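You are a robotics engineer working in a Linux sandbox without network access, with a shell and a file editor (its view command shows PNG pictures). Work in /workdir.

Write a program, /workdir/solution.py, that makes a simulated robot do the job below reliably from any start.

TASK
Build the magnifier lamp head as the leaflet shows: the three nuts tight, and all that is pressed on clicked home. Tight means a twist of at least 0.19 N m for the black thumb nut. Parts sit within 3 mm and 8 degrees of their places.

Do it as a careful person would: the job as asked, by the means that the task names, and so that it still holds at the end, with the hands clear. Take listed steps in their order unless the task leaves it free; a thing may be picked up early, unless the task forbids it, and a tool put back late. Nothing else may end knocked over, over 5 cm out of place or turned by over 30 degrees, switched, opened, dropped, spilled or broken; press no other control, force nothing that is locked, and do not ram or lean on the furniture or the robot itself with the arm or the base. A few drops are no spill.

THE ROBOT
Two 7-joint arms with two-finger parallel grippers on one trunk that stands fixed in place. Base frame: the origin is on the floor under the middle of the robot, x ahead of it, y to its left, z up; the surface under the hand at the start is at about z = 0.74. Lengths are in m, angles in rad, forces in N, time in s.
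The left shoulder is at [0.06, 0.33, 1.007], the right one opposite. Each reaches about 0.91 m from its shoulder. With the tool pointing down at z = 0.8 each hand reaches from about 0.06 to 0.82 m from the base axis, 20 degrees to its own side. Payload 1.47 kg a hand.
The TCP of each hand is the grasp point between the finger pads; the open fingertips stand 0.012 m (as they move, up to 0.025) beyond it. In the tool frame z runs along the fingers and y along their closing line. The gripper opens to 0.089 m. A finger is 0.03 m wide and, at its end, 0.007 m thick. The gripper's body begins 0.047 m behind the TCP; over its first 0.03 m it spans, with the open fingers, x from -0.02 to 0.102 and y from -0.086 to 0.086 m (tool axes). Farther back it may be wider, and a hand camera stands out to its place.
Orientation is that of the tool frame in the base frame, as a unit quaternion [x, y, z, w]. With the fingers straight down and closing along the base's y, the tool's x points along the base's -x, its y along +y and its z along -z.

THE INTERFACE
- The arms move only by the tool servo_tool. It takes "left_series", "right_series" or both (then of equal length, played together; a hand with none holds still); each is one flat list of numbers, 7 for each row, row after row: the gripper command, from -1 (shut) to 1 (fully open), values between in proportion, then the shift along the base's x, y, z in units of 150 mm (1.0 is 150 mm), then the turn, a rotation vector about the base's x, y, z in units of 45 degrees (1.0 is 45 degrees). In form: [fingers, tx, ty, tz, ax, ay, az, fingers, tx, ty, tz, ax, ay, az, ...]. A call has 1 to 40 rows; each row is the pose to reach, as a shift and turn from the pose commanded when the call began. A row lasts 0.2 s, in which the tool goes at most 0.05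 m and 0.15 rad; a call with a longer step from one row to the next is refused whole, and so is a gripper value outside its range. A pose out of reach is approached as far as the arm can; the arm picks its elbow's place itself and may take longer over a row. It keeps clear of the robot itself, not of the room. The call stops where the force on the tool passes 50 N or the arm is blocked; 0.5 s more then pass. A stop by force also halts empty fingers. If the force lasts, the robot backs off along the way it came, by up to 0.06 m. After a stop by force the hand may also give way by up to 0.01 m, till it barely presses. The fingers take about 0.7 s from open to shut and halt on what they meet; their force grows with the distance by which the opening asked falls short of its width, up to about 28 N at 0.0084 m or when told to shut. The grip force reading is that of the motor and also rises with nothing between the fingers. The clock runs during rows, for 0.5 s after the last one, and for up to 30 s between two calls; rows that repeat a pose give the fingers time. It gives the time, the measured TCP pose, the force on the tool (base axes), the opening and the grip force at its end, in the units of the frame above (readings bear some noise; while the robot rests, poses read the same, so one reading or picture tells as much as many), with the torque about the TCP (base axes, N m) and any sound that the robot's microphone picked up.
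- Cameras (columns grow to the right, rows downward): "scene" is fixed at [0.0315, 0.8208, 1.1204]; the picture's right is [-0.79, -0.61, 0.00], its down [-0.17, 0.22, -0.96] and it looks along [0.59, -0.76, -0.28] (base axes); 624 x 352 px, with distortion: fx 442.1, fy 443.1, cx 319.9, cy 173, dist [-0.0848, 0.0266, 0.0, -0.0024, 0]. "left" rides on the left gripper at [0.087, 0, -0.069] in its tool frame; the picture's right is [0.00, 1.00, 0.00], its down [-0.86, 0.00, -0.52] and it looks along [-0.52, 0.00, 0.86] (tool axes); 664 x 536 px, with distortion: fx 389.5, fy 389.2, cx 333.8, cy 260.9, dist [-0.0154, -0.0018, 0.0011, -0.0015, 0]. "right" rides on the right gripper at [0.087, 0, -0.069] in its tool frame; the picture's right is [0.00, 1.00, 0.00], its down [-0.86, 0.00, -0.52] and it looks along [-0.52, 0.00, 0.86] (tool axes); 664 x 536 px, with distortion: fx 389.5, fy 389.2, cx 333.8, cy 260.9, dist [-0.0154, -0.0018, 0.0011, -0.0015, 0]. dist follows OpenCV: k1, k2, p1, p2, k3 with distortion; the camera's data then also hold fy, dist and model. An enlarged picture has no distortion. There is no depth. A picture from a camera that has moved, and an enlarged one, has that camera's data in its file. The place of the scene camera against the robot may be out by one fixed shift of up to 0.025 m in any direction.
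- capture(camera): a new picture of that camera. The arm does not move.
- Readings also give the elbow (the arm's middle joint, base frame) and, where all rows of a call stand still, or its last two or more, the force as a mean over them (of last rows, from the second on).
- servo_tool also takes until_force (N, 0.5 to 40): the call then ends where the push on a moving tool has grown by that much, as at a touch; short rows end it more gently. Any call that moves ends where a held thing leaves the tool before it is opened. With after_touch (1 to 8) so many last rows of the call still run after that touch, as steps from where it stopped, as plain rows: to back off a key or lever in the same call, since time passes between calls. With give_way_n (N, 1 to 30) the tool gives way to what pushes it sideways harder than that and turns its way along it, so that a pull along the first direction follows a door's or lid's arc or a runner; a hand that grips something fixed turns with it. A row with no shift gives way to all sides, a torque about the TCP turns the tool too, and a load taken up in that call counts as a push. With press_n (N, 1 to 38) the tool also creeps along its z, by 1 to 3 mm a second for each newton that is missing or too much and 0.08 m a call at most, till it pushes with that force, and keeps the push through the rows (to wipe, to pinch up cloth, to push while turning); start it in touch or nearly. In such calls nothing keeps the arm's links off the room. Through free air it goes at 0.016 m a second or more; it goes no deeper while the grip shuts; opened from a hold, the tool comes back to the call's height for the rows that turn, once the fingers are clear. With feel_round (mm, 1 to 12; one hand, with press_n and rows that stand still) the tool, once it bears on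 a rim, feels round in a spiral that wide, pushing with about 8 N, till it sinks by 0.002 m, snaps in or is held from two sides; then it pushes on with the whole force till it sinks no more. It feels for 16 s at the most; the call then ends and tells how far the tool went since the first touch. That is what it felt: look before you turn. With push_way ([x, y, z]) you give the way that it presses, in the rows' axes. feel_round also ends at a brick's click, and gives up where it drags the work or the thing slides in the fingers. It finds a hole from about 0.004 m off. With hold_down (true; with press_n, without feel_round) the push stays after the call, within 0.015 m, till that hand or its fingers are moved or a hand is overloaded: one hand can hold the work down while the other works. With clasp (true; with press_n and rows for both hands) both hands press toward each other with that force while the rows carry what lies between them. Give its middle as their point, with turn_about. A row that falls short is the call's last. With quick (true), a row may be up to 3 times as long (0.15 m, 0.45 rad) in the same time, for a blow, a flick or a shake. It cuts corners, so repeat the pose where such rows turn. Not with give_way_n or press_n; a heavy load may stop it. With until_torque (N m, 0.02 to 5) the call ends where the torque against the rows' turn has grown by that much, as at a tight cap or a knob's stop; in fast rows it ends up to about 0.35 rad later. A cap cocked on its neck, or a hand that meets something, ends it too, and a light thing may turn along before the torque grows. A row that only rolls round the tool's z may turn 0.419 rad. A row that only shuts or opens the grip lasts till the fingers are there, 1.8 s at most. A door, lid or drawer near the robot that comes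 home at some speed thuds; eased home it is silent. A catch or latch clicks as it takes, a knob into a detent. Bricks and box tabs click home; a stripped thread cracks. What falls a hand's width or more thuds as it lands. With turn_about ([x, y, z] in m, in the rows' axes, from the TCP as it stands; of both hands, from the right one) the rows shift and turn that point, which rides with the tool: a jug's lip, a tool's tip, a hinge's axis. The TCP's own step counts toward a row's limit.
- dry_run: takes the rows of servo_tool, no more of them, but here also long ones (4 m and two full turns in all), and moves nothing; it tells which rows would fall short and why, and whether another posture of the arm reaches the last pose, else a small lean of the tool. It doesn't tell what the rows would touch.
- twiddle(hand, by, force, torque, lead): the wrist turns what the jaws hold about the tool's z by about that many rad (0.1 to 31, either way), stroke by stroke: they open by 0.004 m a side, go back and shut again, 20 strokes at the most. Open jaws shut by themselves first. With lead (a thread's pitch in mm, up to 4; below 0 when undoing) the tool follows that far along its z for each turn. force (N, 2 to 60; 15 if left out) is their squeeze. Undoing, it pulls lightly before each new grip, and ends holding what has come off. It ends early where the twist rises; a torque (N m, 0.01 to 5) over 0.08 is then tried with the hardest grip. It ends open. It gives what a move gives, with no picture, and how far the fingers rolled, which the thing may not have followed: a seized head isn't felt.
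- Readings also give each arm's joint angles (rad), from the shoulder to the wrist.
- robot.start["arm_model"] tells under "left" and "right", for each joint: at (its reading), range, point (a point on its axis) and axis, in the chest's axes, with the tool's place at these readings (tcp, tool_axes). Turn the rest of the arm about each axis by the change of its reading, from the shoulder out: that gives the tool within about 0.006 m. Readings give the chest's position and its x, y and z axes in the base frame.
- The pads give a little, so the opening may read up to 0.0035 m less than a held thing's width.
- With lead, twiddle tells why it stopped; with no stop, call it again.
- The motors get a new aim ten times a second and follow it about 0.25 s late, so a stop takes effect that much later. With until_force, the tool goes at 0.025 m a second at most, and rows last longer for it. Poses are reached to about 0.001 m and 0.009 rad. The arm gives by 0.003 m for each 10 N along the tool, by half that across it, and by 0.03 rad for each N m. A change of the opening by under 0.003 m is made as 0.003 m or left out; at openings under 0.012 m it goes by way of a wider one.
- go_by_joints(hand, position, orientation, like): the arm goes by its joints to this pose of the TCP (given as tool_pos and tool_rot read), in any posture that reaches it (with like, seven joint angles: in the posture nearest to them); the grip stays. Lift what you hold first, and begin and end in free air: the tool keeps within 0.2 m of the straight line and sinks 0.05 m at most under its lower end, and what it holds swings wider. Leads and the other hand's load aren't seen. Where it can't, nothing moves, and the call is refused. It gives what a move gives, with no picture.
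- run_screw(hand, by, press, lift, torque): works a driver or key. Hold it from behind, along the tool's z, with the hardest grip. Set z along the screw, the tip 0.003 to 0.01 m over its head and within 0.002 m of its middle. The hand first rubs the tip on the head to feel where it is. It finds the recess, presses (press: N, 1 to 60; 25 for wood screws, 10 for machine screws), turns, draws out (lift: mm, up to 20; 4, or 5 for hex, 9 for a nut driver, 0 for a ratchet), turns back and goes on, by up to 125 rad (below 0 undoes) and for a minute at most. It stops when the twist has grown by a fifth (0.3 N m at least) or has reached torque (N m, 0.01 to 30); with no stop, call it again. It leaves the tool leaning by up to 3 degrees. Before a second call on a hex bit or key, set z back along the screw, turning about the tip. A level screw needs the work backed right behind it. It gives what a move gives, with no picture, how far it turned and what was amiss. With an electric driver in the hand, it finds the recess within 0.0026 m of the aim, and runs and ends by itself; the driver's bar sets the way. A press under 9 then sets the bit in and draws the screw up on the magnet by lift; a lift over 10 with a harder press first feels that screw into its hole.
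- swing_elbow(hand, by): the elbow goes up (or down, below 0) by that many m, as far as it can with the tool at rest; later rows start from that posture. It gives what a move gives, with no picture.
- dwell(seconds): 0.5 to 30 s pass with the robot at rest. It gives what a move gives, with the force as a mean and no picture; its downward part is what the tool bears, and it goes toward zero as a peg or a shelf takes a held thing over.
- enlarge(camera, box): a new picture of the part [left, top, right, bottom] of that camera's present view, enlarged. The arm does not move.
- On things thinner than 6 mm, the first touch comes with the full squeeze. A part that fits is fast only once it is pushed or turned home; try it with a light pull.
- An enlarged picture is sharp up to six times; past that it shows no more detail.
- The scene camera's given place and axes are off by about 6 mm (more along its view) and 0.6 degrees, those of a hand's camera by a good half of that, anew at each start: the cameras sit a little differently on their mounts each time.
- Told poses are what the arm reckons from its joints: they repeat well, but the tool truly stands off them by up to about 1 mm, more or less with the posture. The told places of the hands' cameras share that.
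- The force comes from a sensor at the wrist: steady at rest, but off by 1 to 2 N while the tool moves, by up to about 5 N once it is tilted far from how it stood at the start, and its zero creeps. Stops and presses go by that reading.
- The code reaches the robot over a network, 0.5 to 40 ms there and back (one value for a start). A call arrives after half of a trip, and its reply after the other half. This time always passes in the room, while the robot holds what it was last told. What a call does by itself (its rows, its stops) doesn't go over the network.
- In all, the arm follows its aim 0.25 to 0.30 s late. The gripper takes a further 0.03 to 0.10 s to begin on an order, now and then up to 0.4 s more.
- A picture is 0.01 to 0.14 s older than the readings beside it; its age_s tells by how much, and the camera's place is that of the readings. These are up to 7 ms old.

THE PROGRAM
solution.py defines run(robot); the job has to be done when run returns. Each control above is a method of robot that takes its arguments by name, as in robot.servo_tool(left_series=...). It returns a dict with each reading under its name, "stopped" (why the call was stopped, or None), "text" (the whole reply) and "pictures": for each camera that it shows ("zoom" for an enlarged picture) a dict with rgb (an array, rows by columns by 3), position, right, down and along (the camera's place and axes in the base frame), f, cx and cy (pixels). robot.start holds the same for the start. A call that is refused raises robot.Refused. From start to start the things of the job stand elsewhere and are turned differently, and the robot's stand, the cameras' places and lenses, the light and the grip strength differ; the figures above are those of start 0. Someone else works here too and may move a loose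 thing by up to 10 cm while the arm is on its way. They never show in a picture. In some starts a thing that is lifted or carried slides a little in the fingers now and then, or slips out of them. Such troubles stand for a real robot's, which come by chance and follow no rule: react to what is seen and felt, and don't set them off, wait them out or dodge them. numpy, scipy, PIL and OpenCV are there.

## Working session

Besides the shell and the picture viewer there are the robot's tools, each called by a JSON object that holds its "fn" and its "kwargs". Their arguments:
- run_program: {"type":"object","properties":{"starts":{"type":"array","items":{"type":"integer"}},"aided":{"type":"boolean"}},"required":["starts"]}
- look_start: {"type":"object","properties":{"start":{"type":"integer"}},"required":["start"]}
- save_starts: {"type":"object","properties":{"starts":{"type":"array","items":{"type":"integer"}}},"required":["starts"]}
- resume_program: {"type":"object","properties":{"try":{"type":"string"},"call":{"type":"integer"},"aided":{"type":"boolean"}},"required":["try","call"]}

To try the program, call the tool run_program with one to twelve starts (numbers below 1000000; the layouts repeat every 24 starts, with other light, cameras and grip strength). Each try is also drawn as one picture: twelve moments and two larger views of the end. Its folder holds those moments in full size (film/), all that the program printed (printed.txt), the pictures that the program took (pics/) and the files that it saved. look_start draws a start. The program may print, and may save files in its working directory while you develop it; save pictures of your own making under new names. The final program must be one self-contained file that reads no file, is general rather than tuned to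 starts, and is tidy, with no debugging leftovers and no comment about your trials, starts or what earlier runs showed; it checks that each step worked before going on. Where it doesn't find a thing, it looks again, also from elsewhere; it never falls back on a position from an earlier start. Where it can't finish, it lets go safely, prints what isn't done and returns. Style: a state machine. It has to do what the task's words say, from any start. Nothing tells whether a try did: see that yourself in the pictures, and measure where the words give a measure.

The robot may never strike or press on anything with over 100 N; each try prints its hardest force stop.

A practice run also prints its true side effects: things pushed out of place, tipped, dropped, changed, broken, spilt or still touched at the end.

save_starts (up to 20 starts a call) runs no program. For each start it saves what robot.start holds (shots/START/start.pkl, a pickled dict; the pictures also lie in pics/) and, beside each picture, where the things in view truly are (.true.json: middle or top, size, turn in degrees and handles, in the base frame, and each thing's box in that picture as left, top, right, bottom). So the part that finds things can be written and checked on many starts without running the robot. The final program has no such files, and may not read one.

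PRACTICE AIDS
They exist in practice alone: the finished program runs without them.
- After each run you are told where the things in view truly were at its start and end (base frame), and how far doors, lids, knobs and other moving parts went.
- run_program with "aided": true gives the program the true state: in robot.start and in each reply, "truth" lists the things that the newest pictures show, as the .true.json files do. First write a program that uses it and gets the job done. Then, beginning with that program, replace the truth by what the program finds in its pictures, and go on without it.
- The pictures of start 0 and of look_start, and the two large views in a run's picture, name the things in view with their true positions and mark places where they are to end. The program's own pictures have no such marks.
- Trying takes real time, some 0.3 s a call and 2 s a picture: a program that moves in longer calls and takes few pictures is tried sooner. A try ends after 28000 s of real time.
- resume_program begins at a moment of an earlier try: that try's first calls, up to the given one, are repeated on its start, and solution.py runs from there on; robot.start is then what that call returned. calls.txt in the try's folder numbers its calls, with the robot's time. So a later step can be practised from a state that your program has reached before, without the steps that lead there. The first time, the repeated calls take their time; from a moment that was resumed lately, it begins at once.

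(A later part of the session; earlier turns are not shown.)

```bash
cd /workdir; ls; wc -l src/*; cat dev/build.sh; cat dev/hooks.py
```

```text
dev
lib0.py
lib1.py
mont.py
pics
runs
shots
solution.py
src
src_bak_0240
src_bak_2233
src_bak_2335
start0
   259 src/a_geometry.py
   245 src/b_parts.py
   459 src/c_vision.py
   358 src/d_arm.py
   244 src/e_bench.py
   318 src/f_plans.py
   727 src/g_job.py
  2610 total
#!/bin/bash
# usage: build.sh [final] | build.sh "STEPS" LIMIT VERBOSE [extra patch file]
cd /workdir
if [ "$1" = final ]; then cat src/[a-z]_*.py > solution.py; else
(cat src/[a-z]_*.py; echo; echo "STEPS=${1:-None}; LIMIT=${2:-4000}; VERBOSE=${3:-0}"; cat dev/hooks.py $4) > solution.py; fi
python3 -c "import ast;ast.parse(open('solution.py').read())" && (python3 -m pyflakes solution.py 2>/dev/null | head); wc -l solution.py


# ===== development hooks =====
import pickle, time as _time, traceback
MAXSET = 5
STARTS = {(0.468, 0.257, 0.997): 3, (0.412, 0.211, 1.097): 8, (0.453, 0.246, 1.016): 5, (0.456, 0.081, 1.023): 17, (0.363, 0.144, 1.086): 9, (0.443, 0.137, 1.003): 2, (0.462, 0.238, 1.066): 11, (0.415, 0.206, 1.088): 25, (0.381, 0.091, 1.097): 13, (0.451, 0.106, 1.005): 6, (0.442, 0.137, 1.019): 14, (0.381, 0.091, 1.078): 19, (0.465, 0.287, 1.018): 24, (0.423, 0.188, 1.004): 7, (0.424, 0.186, 1.007): 0, (0.411, 0.211, 1.048): 10, (0.365, 0.142, 1.082): 18, (0.367, 0.136, 1.09): 15, (0.447, 0.122, 1.043): 12, (0.461, 0.031, 1.013): 16, (0.42, 0.194, 1.043): 4, (0.439, 0.148, 1.015): 1}
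np.set_printoptions(precision=1, suppress=True, linewidth=200)
_LOG = open('log.txt', 'w'); _VIEWS = []; _J = {}
def L(*a):
    j = _J.get('job'); t = j.arms[0].readings['time_s'] if j else 0
    print(f'{t:7.1f}', *a, file=_LOG, flush=True)
def ps(p): return f"{p.p*1e3} tilt {p.tilt/DEG:.1f} az {azimuth(p.R[:,2])/DEG:.0f} yaw {p.yaw/DEG:.1f}"
def truth_of(name, near):
    if not _J['aided']: return ''
    ts = [t for t in _J['truth'] if name.split()[-1] in t['name'] and name.split()[0] in t['name']]
    t = min(ts, key=lambda t: np.linalg.norm(np.subtract(t['centre'], near)), default=None)
    return f"TRUE {np.array(t['centre'])*1e3} T{t['tilt']} y{t['yaw']}" if t else 'TRUE none'
class Rb:
    def __init__(s, r): s.r = r; s.n = 0
    def __getattr__(s, n):
        f = getattr(s.r, n)
        if n in ('Refused', 'start'): return f
        def g(**k):
            s.n += 1
            try: r = f(**k)
            except s.r.Refused as e: L('   REFUSED', n, str(e)[:200]); raise
            if r.get('truth') and n == 'enlarge': _J['truth'] = r['truth']
            if n == 'go_by_joints': L('   JOINTS', k['hand'], r['stopped'])
            if n == 'swing_elbow': L('   swing', k['hand'], r[k['hand'] + '_elbow'], round(r[k['hand'] + '_joint angles'][6] / DEG), r['stopped'])
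            if n == 'dry_run':
                if 'fall short' in r['text']: L('   dry', r['text'][:110].replace('\n', '|').replace(' hand would fall short:',''))
                return r
            ex = ' | '.join(l for l in r['text'].split('\n') if not l.startswith(('left_', 'right_', 'chest', 'time_s', 'left joints', 'right joints', 'stops so far')))
            opts = {a: b for a, b in k.items() if not a.endswith('series') and a not in ('push_way', 'give_way_n', 'turn_about')}
            if n == 'servo_tool' and (ex or 'press_n' in opts or VERBOSE):
                for h in ('left', 'right'):
                    if h + '_series' in k: L(f'   #{s.n}', h[0], opts, np.array(r[h + '_tool_pos']) * 1e3, 'F', r[h + '_contact_force'], 'Tz', r[h + '_torque'][2], 'gap', r[h + '_finger_gap'], ex.replace("the force on the tool changed by as much as was asked; the commanded pos","TOUCH")[:(60 if "TOUCH" in ex or "changed by" in ex else 150)])
            return r
        return g
def _wrap(cls, name, after):
    f = getattr(cls, name)
    def g(self, *a, **k):
        t = _time.process_time(); r = f(self, *a, **k); after(self, r, _time.process_time() - t, *a, **k); return r
    setattr(cls, name, g)
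_View = View.__init__
def _vinit(self, picture, camera, tool, gap):
    _View(self, picture, camera, tool, gap); self.n = len(_VIEWS)
    _VIEWS.append(dict(pic={**picture, 'rgb': cv2.imencode('.jpg', picture['rgb'], [1, 97])[1]}, mount=(camera.mount.p, camera.mount.R), corr=(camera.correction.p, camera.correction.R), balance=camera.balance, gap=gap, tool=(tool.p, tool.R), state=_J.get('state'), truth=_J.get('truth'), side=_J['job'].arm.side if 'job' in _J else None))
View.__init__ = _vinit
_fit = fit
def fit(views, shape, pose, *a, **k):
    r = _fit(views, shape, pose, *a, **k)
    import sys
    who = sys._getframe(1).f_code.co_name
    if who in ('refit', 'pick', 'recognise'):
        d = (r.pose @ shape.middle - pose @ shape.middle) * 1e3; w = turn_vector(r.pose.R @ pose.R.T) / DEG
        if who == 'see_hold': d, w = d @ views[0].tool.R, w @ views[0].tool.R
        L('  fit', who, [v.n for v in views], f'{r.matched}/{r.visible}', 'moved', d, w, 'at', r.pose @ shape.middle * 1e3 if shape not in (HOUSING, HOODED_HOUSING) else r.pose.p * 1e3)
        _VIEWS[views[0].n].setdefault('fits', []).append((who, [v.n for v in views], next((k.name for k in KINDS if k.shape is shape), 'housing'), r.pose.p, r.pose.R))
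    return r
_wrap(Bench, 'recognise', lambda s, r, t, views, th, *a: L('  recognise', th.kind.name, [v.n for v in views], r and (r @ th.kind.shape.middle * 1e3, round(r.tilt / DEG, 1), round(r.yaw / DEG, 1)), 'was', th.middle * 1e3, truth_of(th.kind.name, th.middle), f'{t:.1f}s'))
_wrap(Bench, 'take_stock', lambda s, r, t, views, *a: L('  stock', [v.n for v in views], ' '.join(f"{th.kind.name[:6]}({th.middle[0]*1e3:.0f},{th.middle[1]*1e3:.0f})" for th in s.things), 'housing', ps(s.housing), 'mat', s.mat[1].p * 1e3, s.mat[0].solids[0].high * 1e3, round(s.mat[1].yaw / DEG, 2), f'{t:.1f}s'))
def _plan(s, p, t, *a):
    L('  plan', p and f"{p.arm.side} merit {p.merit:.2f} w {p.width*1e3:.0f} pick {p.pick.p*1e3} pitch {pitch_of(p.pick.R)/DEG:.0f} twist {p.arm.twist_at(p.pick)/DEG:.0f} spin {p.spin and round(p.spin/DEG)} rest {p.finishers and round(p.release_pitch/DEG)}", f'{t:.1f}s')
_wrap(Planner, 'to_seat', _plan); _wrap(Planner, 'to_rest', _plan)
_roll = Arm.roll
def _r(s, angle, *a, **k):
    y, F0, T0 = s.pose.yaw, s.force, s.reading('torque')[2]
    _roll(s, angle, *a, **k)
    if 'until_torque' in k: L('  stroke', round(wrap(y - s.pose.yaw) / DEG, 1), s.pose.p * 1e3, F0, T0, s.force, s.reading('torque')[2], s.gap, 'STOP' if s.stopped else '')
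Arm.roll = _r
_wrap(Arm, 'push', lambda s, r, t, f: L('  pushed', f, s.pose.p * 1e3, s.force, s.snapped, 'height %.1f' % _J['job'].height() if _J['job'].carrying else ''))
_wrap(Arm, 'touch_down', lambda s, r, t, d, f: L('  touch', f, s.pose.p * 1e3, s.force, 'height %.1f' % _J['job'].height() if _J['job'].carrying and _J['state'] == 'INSERT' else ''))
_tick = Job.tick_off
def _t(s):
    k, m = s.seat.kind, s.bench.housing @ s.seat.pose() @ s.seat.kind.shape.middle
    if _J['aided'] and k.fixing in (Fixing.PRESSED, Fixing.PRESSED_BY_BOTH): s.arm.rise(); s.arm.look(); L('  DONE', k.name, m * 1e3, truth_of(k.name, m))
    r = _tick(s)
    if STEPS: s.bench.things = _J.pop('keep', s.bench.things)
    return r
def _t2(s):
    _J['keep'] = [t for t in s.bench.things if t is not s.thing and any(q.kind is t.kind and q not in s.bench.seated and q is not s.seat for q in LEAFLET)]
    return _t(s)
Job.tick_off = _t2
def run(robot):
    rb = Rb(robot); job = Job(rb); _J.update(job=job, aided='truth' in robot.start, truth=[])
    start = STARTS[min(STARTS, key=lambda k: np.linalg.norm(np.subtract(k, robot.start['left_tool_pos'])))]
    _J['start'] = start
    steps = STEPS.get(start) if isinstance(STEPS, dict) else STEPS
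    if steps:
        job.open_seats = [LEAFLET[i] for i in steps]
        if 3 not in steps: job.twists_due = []
        _ts = Bench.take_stock
        Bench.take_stock = lambda s, views, kinds: _ts(s, views, [k for k in KINDS if any(seat.kind is k and seat not in s.seated for seat in LEAFLET)])
    for st in State:
        if st is State.DONE: continue
        def mk(st, f):
            def g():
                _J['state'] = st.name; a = job.arm
                L(st.name, job.open_seats[0].kind.name if job.open_seats else '', f'#{rb.n}', a.side[0], f'tw {a.twist/DEG:.0f}/{a.twist_at(a.pose)/DEG:.0f} elbow {a.reading("elbow")[2]:.2f}', a.reading('joint angles')[[0, 2, 4]])
                if (a.readings['time_s'] > LIMIT or job.setbacks > MAXSET) and st not in (State.FINISH, State.GIVE_UP): return State.FINISH
                try: return f()
                except Trouble as e: L('TROUBLE', e); raise
            return g
        setattr(job, st.name.lower(), mk(st, getattr(job, st.name.lower())))
    try: job.run(); print('open', len(job.open_seats), 'slack', len(job.twists_due))
    except Exception: L(traceback.format_exc()); print(traceback.format_exc()[-600:])
    finally:
        pickle.dump(_VIEWS, open('views.pkl', 'wb')); print('time', job.arms[0].readings['time_s'], 'calls', rb.n, 'views', len(_VIEWS))
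def nuts_true(job):
    if not _J['aided']: return ''
    out = []
    for at in STUDS:
        p = job.bench.housing @ (np.array([*at, 40]) * MM)
        t = [q for q in _J['truth'] if 'nut' in q['name'] and apart(q['centre'], p) < 0.01]
        out.append(f"{t[0]['yaw']:.0f}/{t[0]['centre'][2]*1e3:.0f}" if t else '-')
    return ' '.join(out)
_wr = Job.wrench_nut
def _w(s, seat, flip):
    tw = []; roll = s.arm.roll
    def r(a, **k):
        roll(a, **k); tw.append(round(100 * (s.arm.reading("torque")[2] - s.arm.idle_torque - np.cross(k['turn_about'], s.arm.force)[2])))
    s.arm.roll = r; before = nuts_true(s)
    try: res = _wr(s, seat, flip)
    finally: del s.arm.roll
    if _J['aided']: s.arm.look()
    L('  wrench', LEAFLET.index(seat) - 3, tw, round(res, 2), 'nuts', before, '->', nuts_true(s)); return res
Job.wrench_nut = _w
_fh = fit_held
def fit_held(view, kind, expected):
    t = _time.process_time(); r = _fh(view, kind, expected); m = kind.shape.middle
    L('  fit see_hold', [view.n], f'{r.matched}/{r.visible}', 'moved', (r.pose @ m - expected @ m) * 1e3 @ view.tool.R, turn_vector(r.pose.R @ expected.R.T) / DEG @ view.tool.R, f'{_time.process_time() - t:.1f}s', truth_of(kind.name, expected @ m), 'seen', r.pose @ m * 1e3)
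    _VIEWS[view.n].setdefault('fits', []).append(('see_hold', [view.n], kind.name, r.pose.p, r.pose.R)); _VIEWS[view.n]['expected'] = (kind.name, expected.p, expected.R)
    return r
_wrap(Arm, 'feel_height', lambda s, r, t, p: L('  height error', s.side, round(s.height_error * 1e3, 1)))
```

```bash
cd /workdir; cat src/g_job.py | head -420
```

```text
# ---------------------------------------------------------------------------------------------
# The state machine
# ---------------------------------------------------------------------------------------------

SNUG_TORQUE = 0.11
TIGHT_TORQUE = 0.2
AMPLE_TORQUE = 0.265
THREAD_PITCH = 1.0
THREAD_LENGTH = 5.7
NUT_OPENING = 30 * MM
MOST_SETBACKS = 10
MOST_TRIES = 24


class State(enum.Enum):
    """Each state is worked by the method of Job with its name, which gives the next state."""
    EXPLORE = enum.auto()
    CALIBRATE = enum.auto()
    SURVEY = enum.auto()
    DRAW_NEAR = enum.auto()
    CHOOSE = enum.auto()
    REOPEN = enum.auto()
    INSPECT = enum.auto()
    DECIDE = enum.auto()
    PLAN_GRASP = enum.auto()
    NUDGE = enum.auto()
    PICK = enum.auto()
    SET_DOWN = enum.auto()
    ALIGN = enum.auto()
    INSERT = enum.auto()
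    RUN_DOWN = enum.auto()
    TIGHTEN = enum.auto()
    UNSCREW = enum.auto()
    PRESS = enum.auto()
    PRESS_WITH_BOTH = enum.auto()
    TICK_OFF = enum.auto()
    RECOVER = enum.auto()
    GIVE_UP = enum.auto()
    FINISH = enum.auto()
    DONE = enum.auto()


FASTENING = {Fixing.SCREWED: State.RUN_DOWN, Fixing.PRESSED: State.PRESS,
             Fixing.PRESSED_BY_BOTH: State.PRESS_WITH_BOTH}


class Job:
    def __init__(self, robot):
        readings = dict(robot.start)
        self.robot = robot
        self.arms = [Arm(robot, side, readings) for side in ("left", "right")]
        self.arms[0].partner, self.arms[1].partner = self.arms[::-1]
        self.uncalibrated = list(self.arms)
        self.bench = self.planner = None
        self.open_seats = list(LEAFLET)
        self.taken_up = set()  # seats on which work has begun
        self.in_doubt = set()  # seats to look at before a part is fetched for them
        self.pressed = set()  # seats whose part has been pressed with the full force
        self.threaded = []  # seats whose nut has caught its thread
        self.stack_in_doubt = False
        self.twists_due = [(seat, hard) for hard in (False, True, True, True)
                           for seat in LEAFLET if seat.kind is NUT]
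        self.thing = self.plan = None
        self.inspector = None
        self.second_opinion = False
        self.carrying = False
        self.setbacks = self.tries = 0

    def run(self):
        state = State.EXPLORE
        while state is not State.DONE:
            try:
                state = getattr(self, state.name.lower())()
            except (Trouble, self.robot.Refused) as trouble:
                state = self.setback(state, trouble)

    def setback(self, state, trouble):
        print(f"{state.name}: {trouble}")
        self.setbacks += 1
        if state is State.FINISH and self.setbacks > MOST_SETBACKS:
            return State.DONE
        if state is State.GIVE_UP:
            return State.FINISH
        return State.GIVE_UP if self.setbacks > MOST_SETBACKS else State.RECOVER

    @property
    def seat(self):
        return self.open_seats[0]

    @property
    def target(self):
        return self.bench.housing @ self.seat.pose().p

    @property
    def nuts_are_on(self):
        return not any(seat.kind is NUT for seat in self.open_seats)

    def open_again(self, seat):
        self.bench.seated.pop(seat, None)
        self.open_seats = sorted({seat, *self.open_seats}, key=LEAFLET.index)

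    def use(self, arm):
        """Gives the bench to this arm; the other one gets out of its way."""
        arm.partner.park()
        self.arm = arm
        return arm

    def nearest_arm(self, point):
        return min(self.arms, key=lambda arm: apart(point, arm.shoulder) - 0.03 * (arm is self.arm))

    # Getting to know the bench

    def explore(self):
        """Finds the housing anywhere in front of the robot."""
        for (x, y), arm in itertools.product(((0.36, 0.1), (0.25, 0.1), (0.5, 0.25)), self.arms):
            self.use(arm).travel(Pose((x, y * arm.sign, 1.05), attitude(np.pi + 0.15 * arm.sign)))
            chart = Chart((x - 0.15, -0.45), (x + 0.55, 0.45))
            for guess in chart.search([arm.look()], HOUSING, MAT_Z)[:2]:
                arm.travel(arm.vantage(guess.p, -120 * DEG * arm.sign, 0.17))
                result = find_housing([arm.look()], guess, loose=True)
                if result:
                    self.bench = Bench(level((*result.pose.p[:2], MAT_Z), result.pose.yaw))
                    self.planner = Planner(self.bench, self.arms)
                    return State.CALIBRATE
        raise Trouble("the housing is not in sight")

    def calibrate(self):
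        """Learns how high each hand truly is, how its camera sits, and that one's colour cast."""
        for arm in sorted(self.uncalibrated, key=lambda arm: arm is not self.arm):
            self.use(arm).feel_height(self.bench.housing.p)
            centre = self.bench.housing.p + 0.01 * UP
            aside = np.cross(UP, heading(azimuth(centre - arm.shoulder)))
            stations = [(-130, 0.17, 0.05), (-90, 0.17, -0.05), (-45, 0.10, 0), (0, 0.17, 0),
                        (50, 0.17, 0), (90, 0.10, 0), (130, 0.17, 0)]
            views = []
            for twist, distance, offset in stations[::1 if arm.twist < 0 else -1]:
                arm.travel(arm.vantage(centre + offset * aside, twist * DEG, distance))
                views.append(arm.look())
            result = calibrate(views, self.bench.housing, [])
            if result is None:
                self.bench = None
                raise Trouble(f"the {arm.side} camera does not see the housing well")
            arm.camera.correction, self.bench.housing = result
            mat = np.concatenate([view.rgb[view.painted(MAT_BLUE) > 0] for view in views])
            gains = MAT_RGB / np.median(mat, axis=0)
            arm.camera.balance = gains / gains.mean()
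            self.uncalibrated.remove(arm)
        return State.SURVEY

    def survey(self):
        """Looks over the whole bench; after a setback from other sides."""
        centre = self.bench.mat[1].p if self.bench.mat else self.bench.housing.p + (0.04, 0, 0)
        swing = 25 * DEG * (0, 1, -1)[self.setbacks % 3]
        views = []
        for arm in sorted(self.arms, key=lambda arm: arm is not self.arm):
            self.use(arm)
            way = 1 if arm.twist < 0 else -1
            for offset, twist in ((0.35, -90), (0.11, -90), (0.11, 90), (0.35, 90)):
                point = centre + (-0.02, offset * arm.sign, 0)
                arm.travel(arm.vantage(point, way * twist * DEG + swing, 0.25))
                views.append(arm.look())
        if self.bench.mat is None:
            self.bench.find_mat(views)
        else:
            self.relocate(views)
        kinds = list(dict.fromkeys(seat.kind for seat in self.open_seats))
        self.bench.take_stock(views, kinds)
        self.in_doubt = self.taken_up.intersection(self.open_seats)
        return State.DRAW_NEAR

    def relocate(self, views):
        """Finds the housing anew, in case that it has been moved."""
        bench = self.bench
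        for guess in [bench.housing, *bench.chart().search(views, HOUSING, MAT_Z)[:2]]:
            arm = self.use(self.nearest_arm(guess.p))
            arm.travel(arm.vantage(guess.p, 0.0, 0.15))
            near = level(guess.p, bench.housing.yaw)
            cover = [(shape, near @ bench.housing.inverse() @ at) for shape, at in bench.cover()]
            result = find_housing([arm.look()], near, cover)
            if result:
                bench.housing = level(result.pose.p, result.pose.yaw)
                return
        raise Trouble("the housing is not in sight")

    def draw_near(self):
        """Pulls the housing by its rim where a stud is too far for an upright hand."""
        bench = self.bench
        shift = self.planner.for_drawing_near() if self.twists_due else None
        if shift is None:
            return State.CHOOSE
        arm = self.use(self.nearest_arm(bench.housing.p + 10 * shift))
        arm.opening = 0.016

        def pinch():
            corner = np.array([-16, 98.8, 20.5]) * MM
            spin = azimuth(shift) - np.pi / 2
            return level(bench.housing.p, spin) @ tool_at(corner, 0.0, 4 * MM)

        arm.travel(arm.overhead(pinch()))
        bench.locate([arm.look()])
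        arm.approach(pinch().shifted(0.012 * UP))
        arm.settle(pinch().shifted(0.012 * UP), 0.6 * MM)
        arm.approach(pinch())
        arm.grip(0.0)
        arm.shift(shift * (1 + 1.5 * MM / np.linalg.norm(shift)), 3 * MM, until_force=20)
        arm.grip(0.016)
        arm.rise()
        before, bench.housing = bench.housing, bench.housing.shifted(shift)
        bench.locate([arm.look()])
        if apart(before.p, bench.housing.p) < 0.5 * np.linalg.norm(shift):
            raise Trouble("the housing did not come along")
        return State.DRAW_NEAR

    # Fetching a part

    def choose(self):
        """Takes up the next step of the leaflet."""
        if self.twists_due and self.nuts_are_on:
            return State.TIGHTEN
        if not self.open_seats:
            return State.FINISH
        seat, bench = self.seat, self.bench
        if seat not in self.taken_up:
            self.taken_up.add(seat)
            self.setbacks = self.tries = 0
        if seat in self.in_doubt:
            self.in_doubt.remove(seat)
            bench.things.append(Thing(seat.kind, bench.housing @ seat.pose()))
        if self.stack_in_doubt and not any(map(bench.covers_stack, bench.things)):
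            return State.REOPEN
        things = [thing for thing in bench.things if thing.kind is seat.kind]
        if not things:
            raise Trouble(f"no {seat.kind.name} is in sight")
        return self.turn_to(min(things, key=lambda thing: (
            apart(thing.middle, self.target) > 0.012, bench.doubts(thing),
            apart(thing.middle, self.target) if self.tries else 0)))

    def turn_to(self, thing):
        self.thing, self.second_opinion = thing, False
        self.inspector = self.nearest_arm(thing.middle)
        return State.INSPECT

    def reopen(self):
        """Has the topmost ring looked at again, for it may be moved until all nuts are on."""
        rings = [seat for seat in LEAFLET if seat.kind.stacked and seat in self.bench.seated]
        if rings and not self.nuts_are_on:
            self.open_again(rings[-1])
            self.in_doubt.add(rings[-1])
        self.stack_in_doubt = False
        return State.CHOOSE

    def examine(self, arm, thing):
        """Learns how the thing lies; if it is not there, it is struck off the list."""
        shape = thing.kind.shape
        distance = 0.085 if shape.radius < 0.1 else 0.13
        point = thing.middle.copy()
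        views = arm.look_round(point, shape.radius + 0.03, distance)
        if apart(point, self.bench.housing.p) < 0.07:
            self.bench.locate(views, [(shape, thing.pose)])
        at_seat = thing.kind is self.seat.kind and apart(point, self.target) < 0.012
        pose = self.bench.recognise(views, thing, self.seat if at_seat else None)
        if pose is None or self.bench.has_twin(thing, pose @ shape.middle):
            self.bench.things.remove(thing)
            self.bench.phantoms.append(thing)
            return False
        thing.pose, thing.known = pose, True
        if pose.tilt < 3 * DEG and not at_seat:
            thing.pose = level(thing.middle - shape.middle, pose.yaw)
        return True

    def inspect(self):
        arm, thing = self.use(self.inspector), self.thing
        if not self.examine(arm, thing):
            if self.setbacks:
                return State.CHOOSE
            raise Trouble(f"the {thing.kind.name} is not where it was")
        for other in self.bench.unknown_neighbours(thing):
            self.examine(arm, other)
        return State.DECIDE

    def looks_fixed(self):
        """Whether a part that sits in its seat needs nothing more."""
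        seat = self.seat
        proud = self.bench.misfit(self.thing.pose, seat)[1] - seat.home
        if seat in self.pressed:
            return proud < (1.0 if seat.kind.small else 0.6)
        return seat.kind.stacked or (seat.kind is NUT and proud < 1.8)

    def hands_over(self, arm):
        """Lets this arm inspect the thing too, but only once; tells whether it is to do so now."""
        self.second_opinion = arm is not self.inspector and not self.second_opinion
        if self.second_opinion:
            self.inspector = arm
        return self.second_opinion

    def decide(self):
        """Decides what the part needs next."""
        seat = self.seat
        seated = self.thing.kind is seat.kind and self.bench.sits_in(self.thing, seat)
        if seated and self.looks_fixed():
            return State.TICK_OFF
        if self.tries >= MOST_TRIES:
            return State.GIVE_UP
        self.tries += not self.second_opinion
        if seated:
            return FASTENING[seat.kind.fixing]
        if self.threaded and (seat.kind.stacked or seat in self.threaded):
            return State.INSPECT if self.hands_over(self.inspector.partner) else State.UNSCREW
        return State.PLAN_GRASP

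    def plan_grasp(self):
        """Finds a grasp that takes the thing to its seat, or else to a free spot on the mat.

        What blocks the seat is set aside, and so is a ring that lies askew on others.
        """
        thing, seat, bench, planner = self.thing, self.seat, self.bench, self.planner
        due = thing.kind is seat.kind
        self.plan = planner.to_seat(thing, seat, self.inspector) if due else None
        if self.plan is None:
            finishers = planner.finishers(thing, seat) if due else self.arms
            if not finishers:
                return self.turn_to(bench.nearest_to(self.target, thing))
            self.plan = planner.to_rest(thing, finishers)
        elif bench.covers_stack(thing) and bench.seated:
            self.plan.finishers, self.stack_in_doubt = [self.plan.arm], True
        if self.hands_over(self.plan.arm if self.plan else self.inspector):
            return State.INSPECT
        return State.PICK if self.plan else State.NUDGE

    def nudge(self):
        """Drags a part that no hand can take by its top, to where there is more room."""
        thing = self.thing
        arm, tool, drag = self.planner.for_nudge(thing)
        self.use(arm).opening = 0.0
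        arm.travel(arm.overhead(tool))
        arm.approach(tool.shifted(12 * MM * UP), 0.01)
        arm.settle(tool.shifted(12 * MM * UP), 0.7 * MM)
        if arm.touch_down(16 * MM, 2):
            arm.shift(drag, 2 * MM, press_n=3, push_way=(-UP).tolist())
            thing.pose, thing.known = thing.pose.shifted(0.5 * drag), not thing.kind.small
        arm.rise()
        return State.INSPECT

    def pick(self):
        plan, thing, bench = self.plan, self.thing, self.bench
        arm, shape = self.use(plan.arm), thing.kind.shape
        arm.opening = max(plan.opening, 0.045)
        across = plan.pick.R[:, 1]
        away = UP - across * across[2]
        hover = plan.pick.shifted(away * 0.04)
        arm.travel(arm.overhead(hover))
        arm.approach(hover, 0.01)
        view = arm.look(thing.middle, shape.radius + 0.02)
        result = fit([view], shape, thing.pose, (3, 3, 0.3, 0.5, 0.5, 3), (3, 2, 1, 0.8, 0.8),
                     bench.scenery())
        if result.share < 0.5 or apart(result.pose.p, thing.pose.p) > 2.5 * MM:
            return State.INSPECT
        arm.opening = plan.opening
        arm.settle(plan.pick.shifted(away * 0.018), 0.7 * MM)
        arm.approach(plan.pick, 2 * MM)
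        arm.settle(plan.pick, 0.4 * MM)
        arm.snapped = False
        arm.grip(0.0)
        arm.rest()
        plan.grasp = plan.grasp @ Pose((plan.pick.inverse() @ arm.pose.p) * (1, 0, 1))
        self.carrying = True
        self.feel_hold()
        arm.rise()
        sag = LOAD_Z - (arm.pose @ plan.grasp.inverse() @ shape.points)[:, 2].min()
        if sag > 0:
            arm.shift(UP * sag, 0.013)
        self.feel_hold()
        return State.SET_DOWN if plan.finishers else State.ALIGN

    def holding(self):
        return self.carrying and -3.5 * MM < self.arm.gap - self.plan.width < 2.5 * MM

    def feel_hold(self):
        if not self.holding():
            raise Trouble(f"the fingers hold {self.arm.gap / MM:.1f} mm, not the "
                          f"{self.thing.kind.name}")

    def see_hold(self):
        """Learns from a picture how the thing sits in the fingers, for it may have slid."""
        self.feel_hold()
        arm, plan, kind = self.arm, self.plan, self.thing.kind
        expected = arm.pose @ plan.grasp.inverse()
        view = arm.look(expected @ kind.shape.middle, kind.shape.radius + 0.012)
        result = fit_held(view, kind, view.tool @ plan.grasp.inverse())
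        if result.share < 0.6 - 0.04 * self.setbacks:
            raise Trouble(f"the {kind.name} has moved in the fingers")
        plan.grasp = result.pose.inverse() @ view.tool

    def let_go(self, opening):
        self.thing.pose = self.arm.pose @ self.plan.grasp.inverse()
        self.arm.grip(opening)
        self.carrying = False

    def put_down(self):
        """Sets the held thing on a free spot of the mat."""
        arm, plan, name = self.arm, self.plan, self.thing.kind.name
        for rest in self.planner.rests(plan):
            arm.travel(arm.overhead(rest))
            wrist = arm.wrist_joint(rest, arm.twist)
            if self.bench.wrist_clearance(wrist[None]) > 0 and arm.can_reach([rest]):
                break
        else:
            raise Trouble(f"there is no place to set the {name} down")
        arm.approach(rest.shifted(UP * 12 * MM))
        if not arm.touch_down(20 * MM, 2.5):
            raise Trouble(f"the {name} does not come down on the mat")
        opening = arm.gap + 10 * MM
        self.let_go(opening - 6 * MM)
        arm.grip(opening)
        arm.straighten()

    def set_down(self):
```

```bash
cd /workdir; sed -n 420,727p src/g_job.py
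```

```text
    def set_down(self):
        thing = self.thing
        self.put_down()
        thing.known = not thing.kind.small
        self.inspector = min(self.arms, key=lambda other: apart(other.shoulder, thing.middle)
                             + apart(other.shoulder, self.target))
        due = thing.kind is self.seat.kind and not self.stack_in_doubt
        return State.INSPECT if due else State.CHOOSE

    # Putting a part in

    def goal(self, height):
        return self.planner.at_seat(self.seat, self.plan.spin, self.plan.grasp, height)

    def held(self, view):
        return [(self.thing.kind.shape, view.tool @ self.plan.grasp.inverse())]

    def height(self):
        """How high the held part is in the housing, in mm."""
        return self.bench.misfit(self.arm.pose @ self.plan.grasp.inverse(), self.seat)[1]

    def align(self):
        """Brings the part over its seat, by the pictures."""
        arm, seat, kind = self.arm, self.seat, self.seat.kind
        for _ in range(3):
            before = self.bench.housing
            inward = before.R[:, 0] * min(84 - seat.at[0], 0) * 1.3 * MM
            arm.travel(arm.overhead(self.goal(seat.mouth).shifted(inward)))
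            self.feel_hold()
            view = arm.look()
            self.bench.locate([view], self.held(view))
            if apart(before.p, self.bench.housing.p) < 0.01:
                break
        arm.move(arm.overhead(self.goal(seat.mouth)))
        arm.approach(self.goal(seat.mouth + 8), 0.01)
        self.see_hold()
        view = arm.look()
        self.bench.refit([view], self.held(view))
        goal = self.goal(seat.entered)
        if self.planner.rate(arm, goal, (self.plan.width,), self.thing, -1.5 * MM) == -np.inf:
            raise Trouble(f"the {kind.name} sits badly in the fingers")
        return State.INSERT

    def insert(self):
        """Lowers the part; where it meets the seat's rim, it tries again a little to the side."""
        arm, seat, kind = self.arm, self.seat, self.seat.kind
        offsets = [0 * UP] + [radius * MM * heading((angle + 30 * radius) * DEG)
                              for radius in (1.1, 2.2) for angle in (0, 180, 60, 240, 120, 300)]
        start = seat.mouth + 2.5
        for attempt, offset in enumerate(offsets):
            arm.approach(self.goal(start).shifted(offset), 2 * MM)
            arm.settle(self.goal(start).shifted(offset))
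            self.lower()
            if kind.stacked and self.height() < seat.home - 3:
                raise Trouble(f"there is nothing under the {kind.name}")
            if kind.fixing is Fixing.PRESSED:
                arm.push((9, 17))
                if self.height() < seat.entered:
                    arm.push((24, 31))
            if arm.snapped or self.height() < seat.entered:
                self.let_go(self.plan.width + kind.letting_go)
                if kind is NUT:
                    return State.RUN_DOWN
                self.inspector = arm
                return State.TICK_OFF if arm.snapped else State.INSPECT
            arm.shift(2 * MM * UP)
            if attempt % 3 == 1:
                self.see_hold()
            start = self.height()
        raise Trouble(f"the {kind.name} does not go in")

    def lower(self):
        """Lowers the held part into its seat for as long as a light push takes it farther."""
        for _ in range(3):
            before = self.height()
            self.arm.touch_down((before - self.seat.home + 4) * MM, 3)
            self.feel_hold()
            if self.height() < self.seat.entered or self.height() > before - 0.5:
                return

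    def tick_off(self):
        seat = self.open_seats.pop(0)
        spin = (self.bench.housing.inverse() @ self.thing.pose).yaw
        period = 2 * np.pi / (seat.kind.symmetry or 1)
        self.bench.seated[seat] = seat.pose() @ level(yaw=round(spin / period) * period)
        wanted = [seat.kind for seat in self.open_seats]
        self.bench.things = [thing for thing in self.bench.things
                             if thing is not self.thing and thing.kind in wanted]
        self.stack_in_doubt = False
        return State.CHOOSE

    # Screwing

    def stand_at(self, seat):
        """Brings an open hand round the nut; gives whether it faces outward (0) or inward (pi)."""
        def comfort(arm, flip):
            return min(arm.comfort(self.planner.at_nut(seat, flip, end * STROKE / 2))
                       for end in (1, -1)) + 0.1 * (arm is self.arm)

        arm, flip = max(itertools.product(self.arms, (0, np.pi)), key=lambda pair: comfort(*pair))
        self.arm.rise()
        self.use(arm).opening = NUT_OPENING
        arm.travel(arm.overhead(self.planner.at_nut(seat, flip)))
        self.bench.locate([arm.look()])
        arm.approach(self.planner.at_nut(seat, flip).shifted(0.02 * UP), 0.01)
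        self.bench.locate([arm.look()])
        arm.settle(self.planner.at_nut(seat, flip).shifted(0.02 * UP), 0.5 * MM)
        arm.approach(self.planner.at_nut(seat, flip))
        return flip

    def take_nut(self, seat, flip, swing=STROKE / 2):
        """Grips the nut at the start of a stroke; gives the way from the TCP to the nut's axis."""
        arm, start = self.arm, self.planner.at_nut(seat, flip, swing)
        arm.move(start)
        arm.settle(start, 0.8 * MM)
        arm.idle_force, arm.idle_torque = arm.force, arm.torque
        arm.grip(0.0)
        if arm.gap < NUT_WIDTH / 2:
            self.threaded = [other for other in self.threaded if other.at is not seat.at]
        if abs(arm.gap - NUT_WIDTH) > 2 * MM:
            raise Trouble("the fingers do not hold the nut")
        return (self.bench.housing @ seat.pose().p - start.p) * (1, 1, 0)

    def spin_nut(self, seat, flip):
        """Turns the nut on by one quick stroke; tells whether it has come to bear."""
        axis = self.take_nut(seat, flip)
        self.arm.roll(-STROKE, 0.14, turn_about=axis.tolist(), until_torque=SNUG_TORQUE)
        bears = self.arm.stopped is not None and self.arm.gap > NUT_WIDTH - 4 * MM
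        self.arm.grip(NUT_OPENING)
        return bears

    def wrench_nut(self, seat, flip):
        """Turns the nut on by one stroke of small steps; gives the twist that it has borne.

        A stop by torque would spring back and undo it, so the twist is read after each step.
        It counts when it is read twice running.
        """
        arm, axis = self.arm, self.take_nut(seat, flip)
        twist = borne = 0.0
        for _ in range(14):
            arm.roll(-STROKE / 14, turn_about=axis.tolist())
            last, twist = twist, arm.torque - arm.idle_torque - np.cross(axis, arm.force)[2]
            borne = max(borne, min(last, twist))
            if borne > AMPLE_TORQUE:
                break
        arm.grip(NUT_OPENING)
        return borne

    def run_down(self):
        """Turns the nut down to just over the clamp, which a nut that pulls alone would tilt."""
        seat = self.seat
        turns = (self.bench.misfit(self.thing.pose, seat)[1] - seat.home - 0.3) / THREAD_PITCH
        flip = self.stand_at(seat)
        if seat not in self.threaded:
            self.threaded.append(seat)
        for count in range(1, 1 + int(turns * 2 * np.pi / STROKE)):
            if self.spin_nut(seat, flip):
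                break
            if count % 10 == 0:
                self.bench.locate([self.arm.look()])
        self.thing.pose = self.bench.housing @ seat.pose()
        self.stack_in_doubt = True
        return State.CHOOSE

    def tighten(self):
        """Turns one nut on.  The nuts take turns: once till they bear, then hard, for some rounds.

        Fingers too weak for an ample twist go on for a few strokes once the nut is tight.
        """
        seat, hard = self.twists_due[0]
        flip, twists = self.stand_at(seat), []
        for _ in range(20):
            if hard:
                twists.append(self.wrench_nut(seat, flip))
                done = twists[-1] > AMPLE_TORQUE or np.sum(np.greater(twists, TIGHT_TORQUE)) == 3
            else:
                done = self.spin_nut(seat, flip)
            if done:
                self.arm.rise()
                self.twists_due.pop(0)
                return State.CHOOSE
        raise Trouble("a nut does not get tight")

    def pulls_free(self):
        """Whether the gripped nut follows a light pull; if not, the hand goes back."""
        arm, start = self.arm, self.arm.pose
        arm.shift(7 * MM * UP, 1 * MM, until_force=3)
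        arm.rest()
        if not arm.stopped and arm.idle_force[2] - arm.force[2] < 1.5:
            return True
        arm.move(start, 2 * MM)
        return False

    def unscrew(self):
        """Takes the last nut off again, to be set aside."""
        seat, bench = self.threaded[-1], self.bench
        raised = replace(seat, home=seat.home + 2.3)
        flip, arm = self.stand_at(raised), self.arm
        for count in range(60):
            axis, tool = self.take_nut(raised, flip, -STROKE / 2), arm.pose
            if count % 6 == 0 and self.pulls_free():
                break
            arm.roll(STROKE, 0.14, turn_about=axis.tolist())
            arm.grip(NUT_OPENING)
        else:
            raise Trouble("a nut does not come off")
        self.threaded.remove(seat)
        self.open_again(seat)
        self.thing = nut = Thing(NUT, bench.housing @ seat.pose(seat.home + THREAD_LENGTH))
        bench.things = [nut, *(thing for thing in bench.things
                               if apart(thing.middle, nut.middle) > 0.012)]
        self.plan = Plan(arm, nut, nut.pose.inverse() @ tool, NUT_WIDTH, NUT_OPENING, 0.0,
                         finishers=[arm])
        self.carrying = True
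        return State.SET_DOWN

    # Pressing

    def press(self):
        """Presses the part with the fingertips until it clicks home."""
        seat, kind = self.seat, self.seat.kind
        self.arm.rise()
        arm, tool = self.planner.for_press(self.thing, seat, [self.arm, self.arm.partner])
        self.use(arm).opening = WIDE_OPEN
        arm.travel(arm.overhead(tool))
        before = self.bench.housing
        self.bench.locate([arm.look()], [(kind.shape, before @ seat.pose())])
        above = (self.bench.housing @ before.inverse() @ tool).shifted(
            UP * (seat.entered - seat.home + 3) * MM)
        arm.opening, arm.snapped = kind.straddle, False
        arm.approach(above, 0.01)
        arm.settle(above, 0.6 * MM)
        arm.touch_down((seat.entered - seat.home + 6) * MM, 3)
        arm.push((15, 24, 31, 38))
        arm.rise()
        return self.after_press(arm)

    def after_press(self, arm):
        """A click tells that the part is home; without one it is looked at again."""
        self.pressed.add(self.seat)
        return State.TICK_OFF if arm.snapped else self.turn_to(self.thing)

    def press_with_both(self):
        """Presses a wide ring home with one hand on each side of it."""
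        seat, housing = self.seat, self.bench.housing
        top = seat.entered + 9 + 4
        self.arm.rise()
        for arm in sorted(self.arms, key=lambda arm: arm is not self.arm):
            arm.opening, arm.snapped = 0.0, False
            tip = housing.p + np.array([0, 92 * arm.sign, top]) * MM
            above = Pose(tip + UP * tip_length(0.0), attitude(0.0))
            arm.travel(arm.overhead(above))
            arm.approach(above, 0.01)
            arm.settle(above, 0.8 * MM)
        left, right = self.arms
        for force in (4, 9, 14, 19, 25):
            left.servo({**left.still(4), **right.still(4)}, press_n=force,
                       push_way=(-UP - 0.135 * (left.outward + right.outward)).tolist())
            if left.snapped:
                break
        for arm in self.arms:
            arm.unload()
        for arm in self.arms:
            arm.rise()
        return self.after_press(left)

    # Setbacks and the end

    def put_away(self):
        """Empties the hand: what it still holds is set down on the mat."""
        arm, plan = self.arm, self.plan
        if self.carrying and arm.gap > 2 * MM:
            arm.rise()
            self.thing.pose = arm.pose @ plan.grasp.inverse()
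            plan.release_pitch = np.clip(pitch_of(plan.grasp.R), *PITCH_RANGE)
            plan.finishers = [arm]
            self.put_down()
        self.carrying = False
        for arm in self.arms:
            if arm.pose.p[2] < TRAVEL_Z - 4 * MM:
                arm.grip(min(arm.gap + 8 * MM, WIDE_OPEN) if arm.gap > 2 * MM else 0.0)
            arm.straighten()
            arm.opening = WIDE_OPEN

    def recover(self):
        self.stack_in_doubt = True
        self.put_away()
        return State.CALIBRATE if self.bench else State.EXPLORE

    def give_up(self):
        self.put_away()
        return State.FINISH

    def finish(self):
        for arm in self.arms:
            arm.park()
        return State.DONE

    def report(self):
        missing = [f"{seat.kind.name} not fitted" for seat in self.open_seats]
        missing += ["thumb nut not tight"] * len({seat for seat, _ in self.twists_due})
        print("Not done: " + ", ".join(missing) if missing else "The lamp head is built.")


def run(robot):
    job = Job(robot)
    job.run()
    job.report()
```

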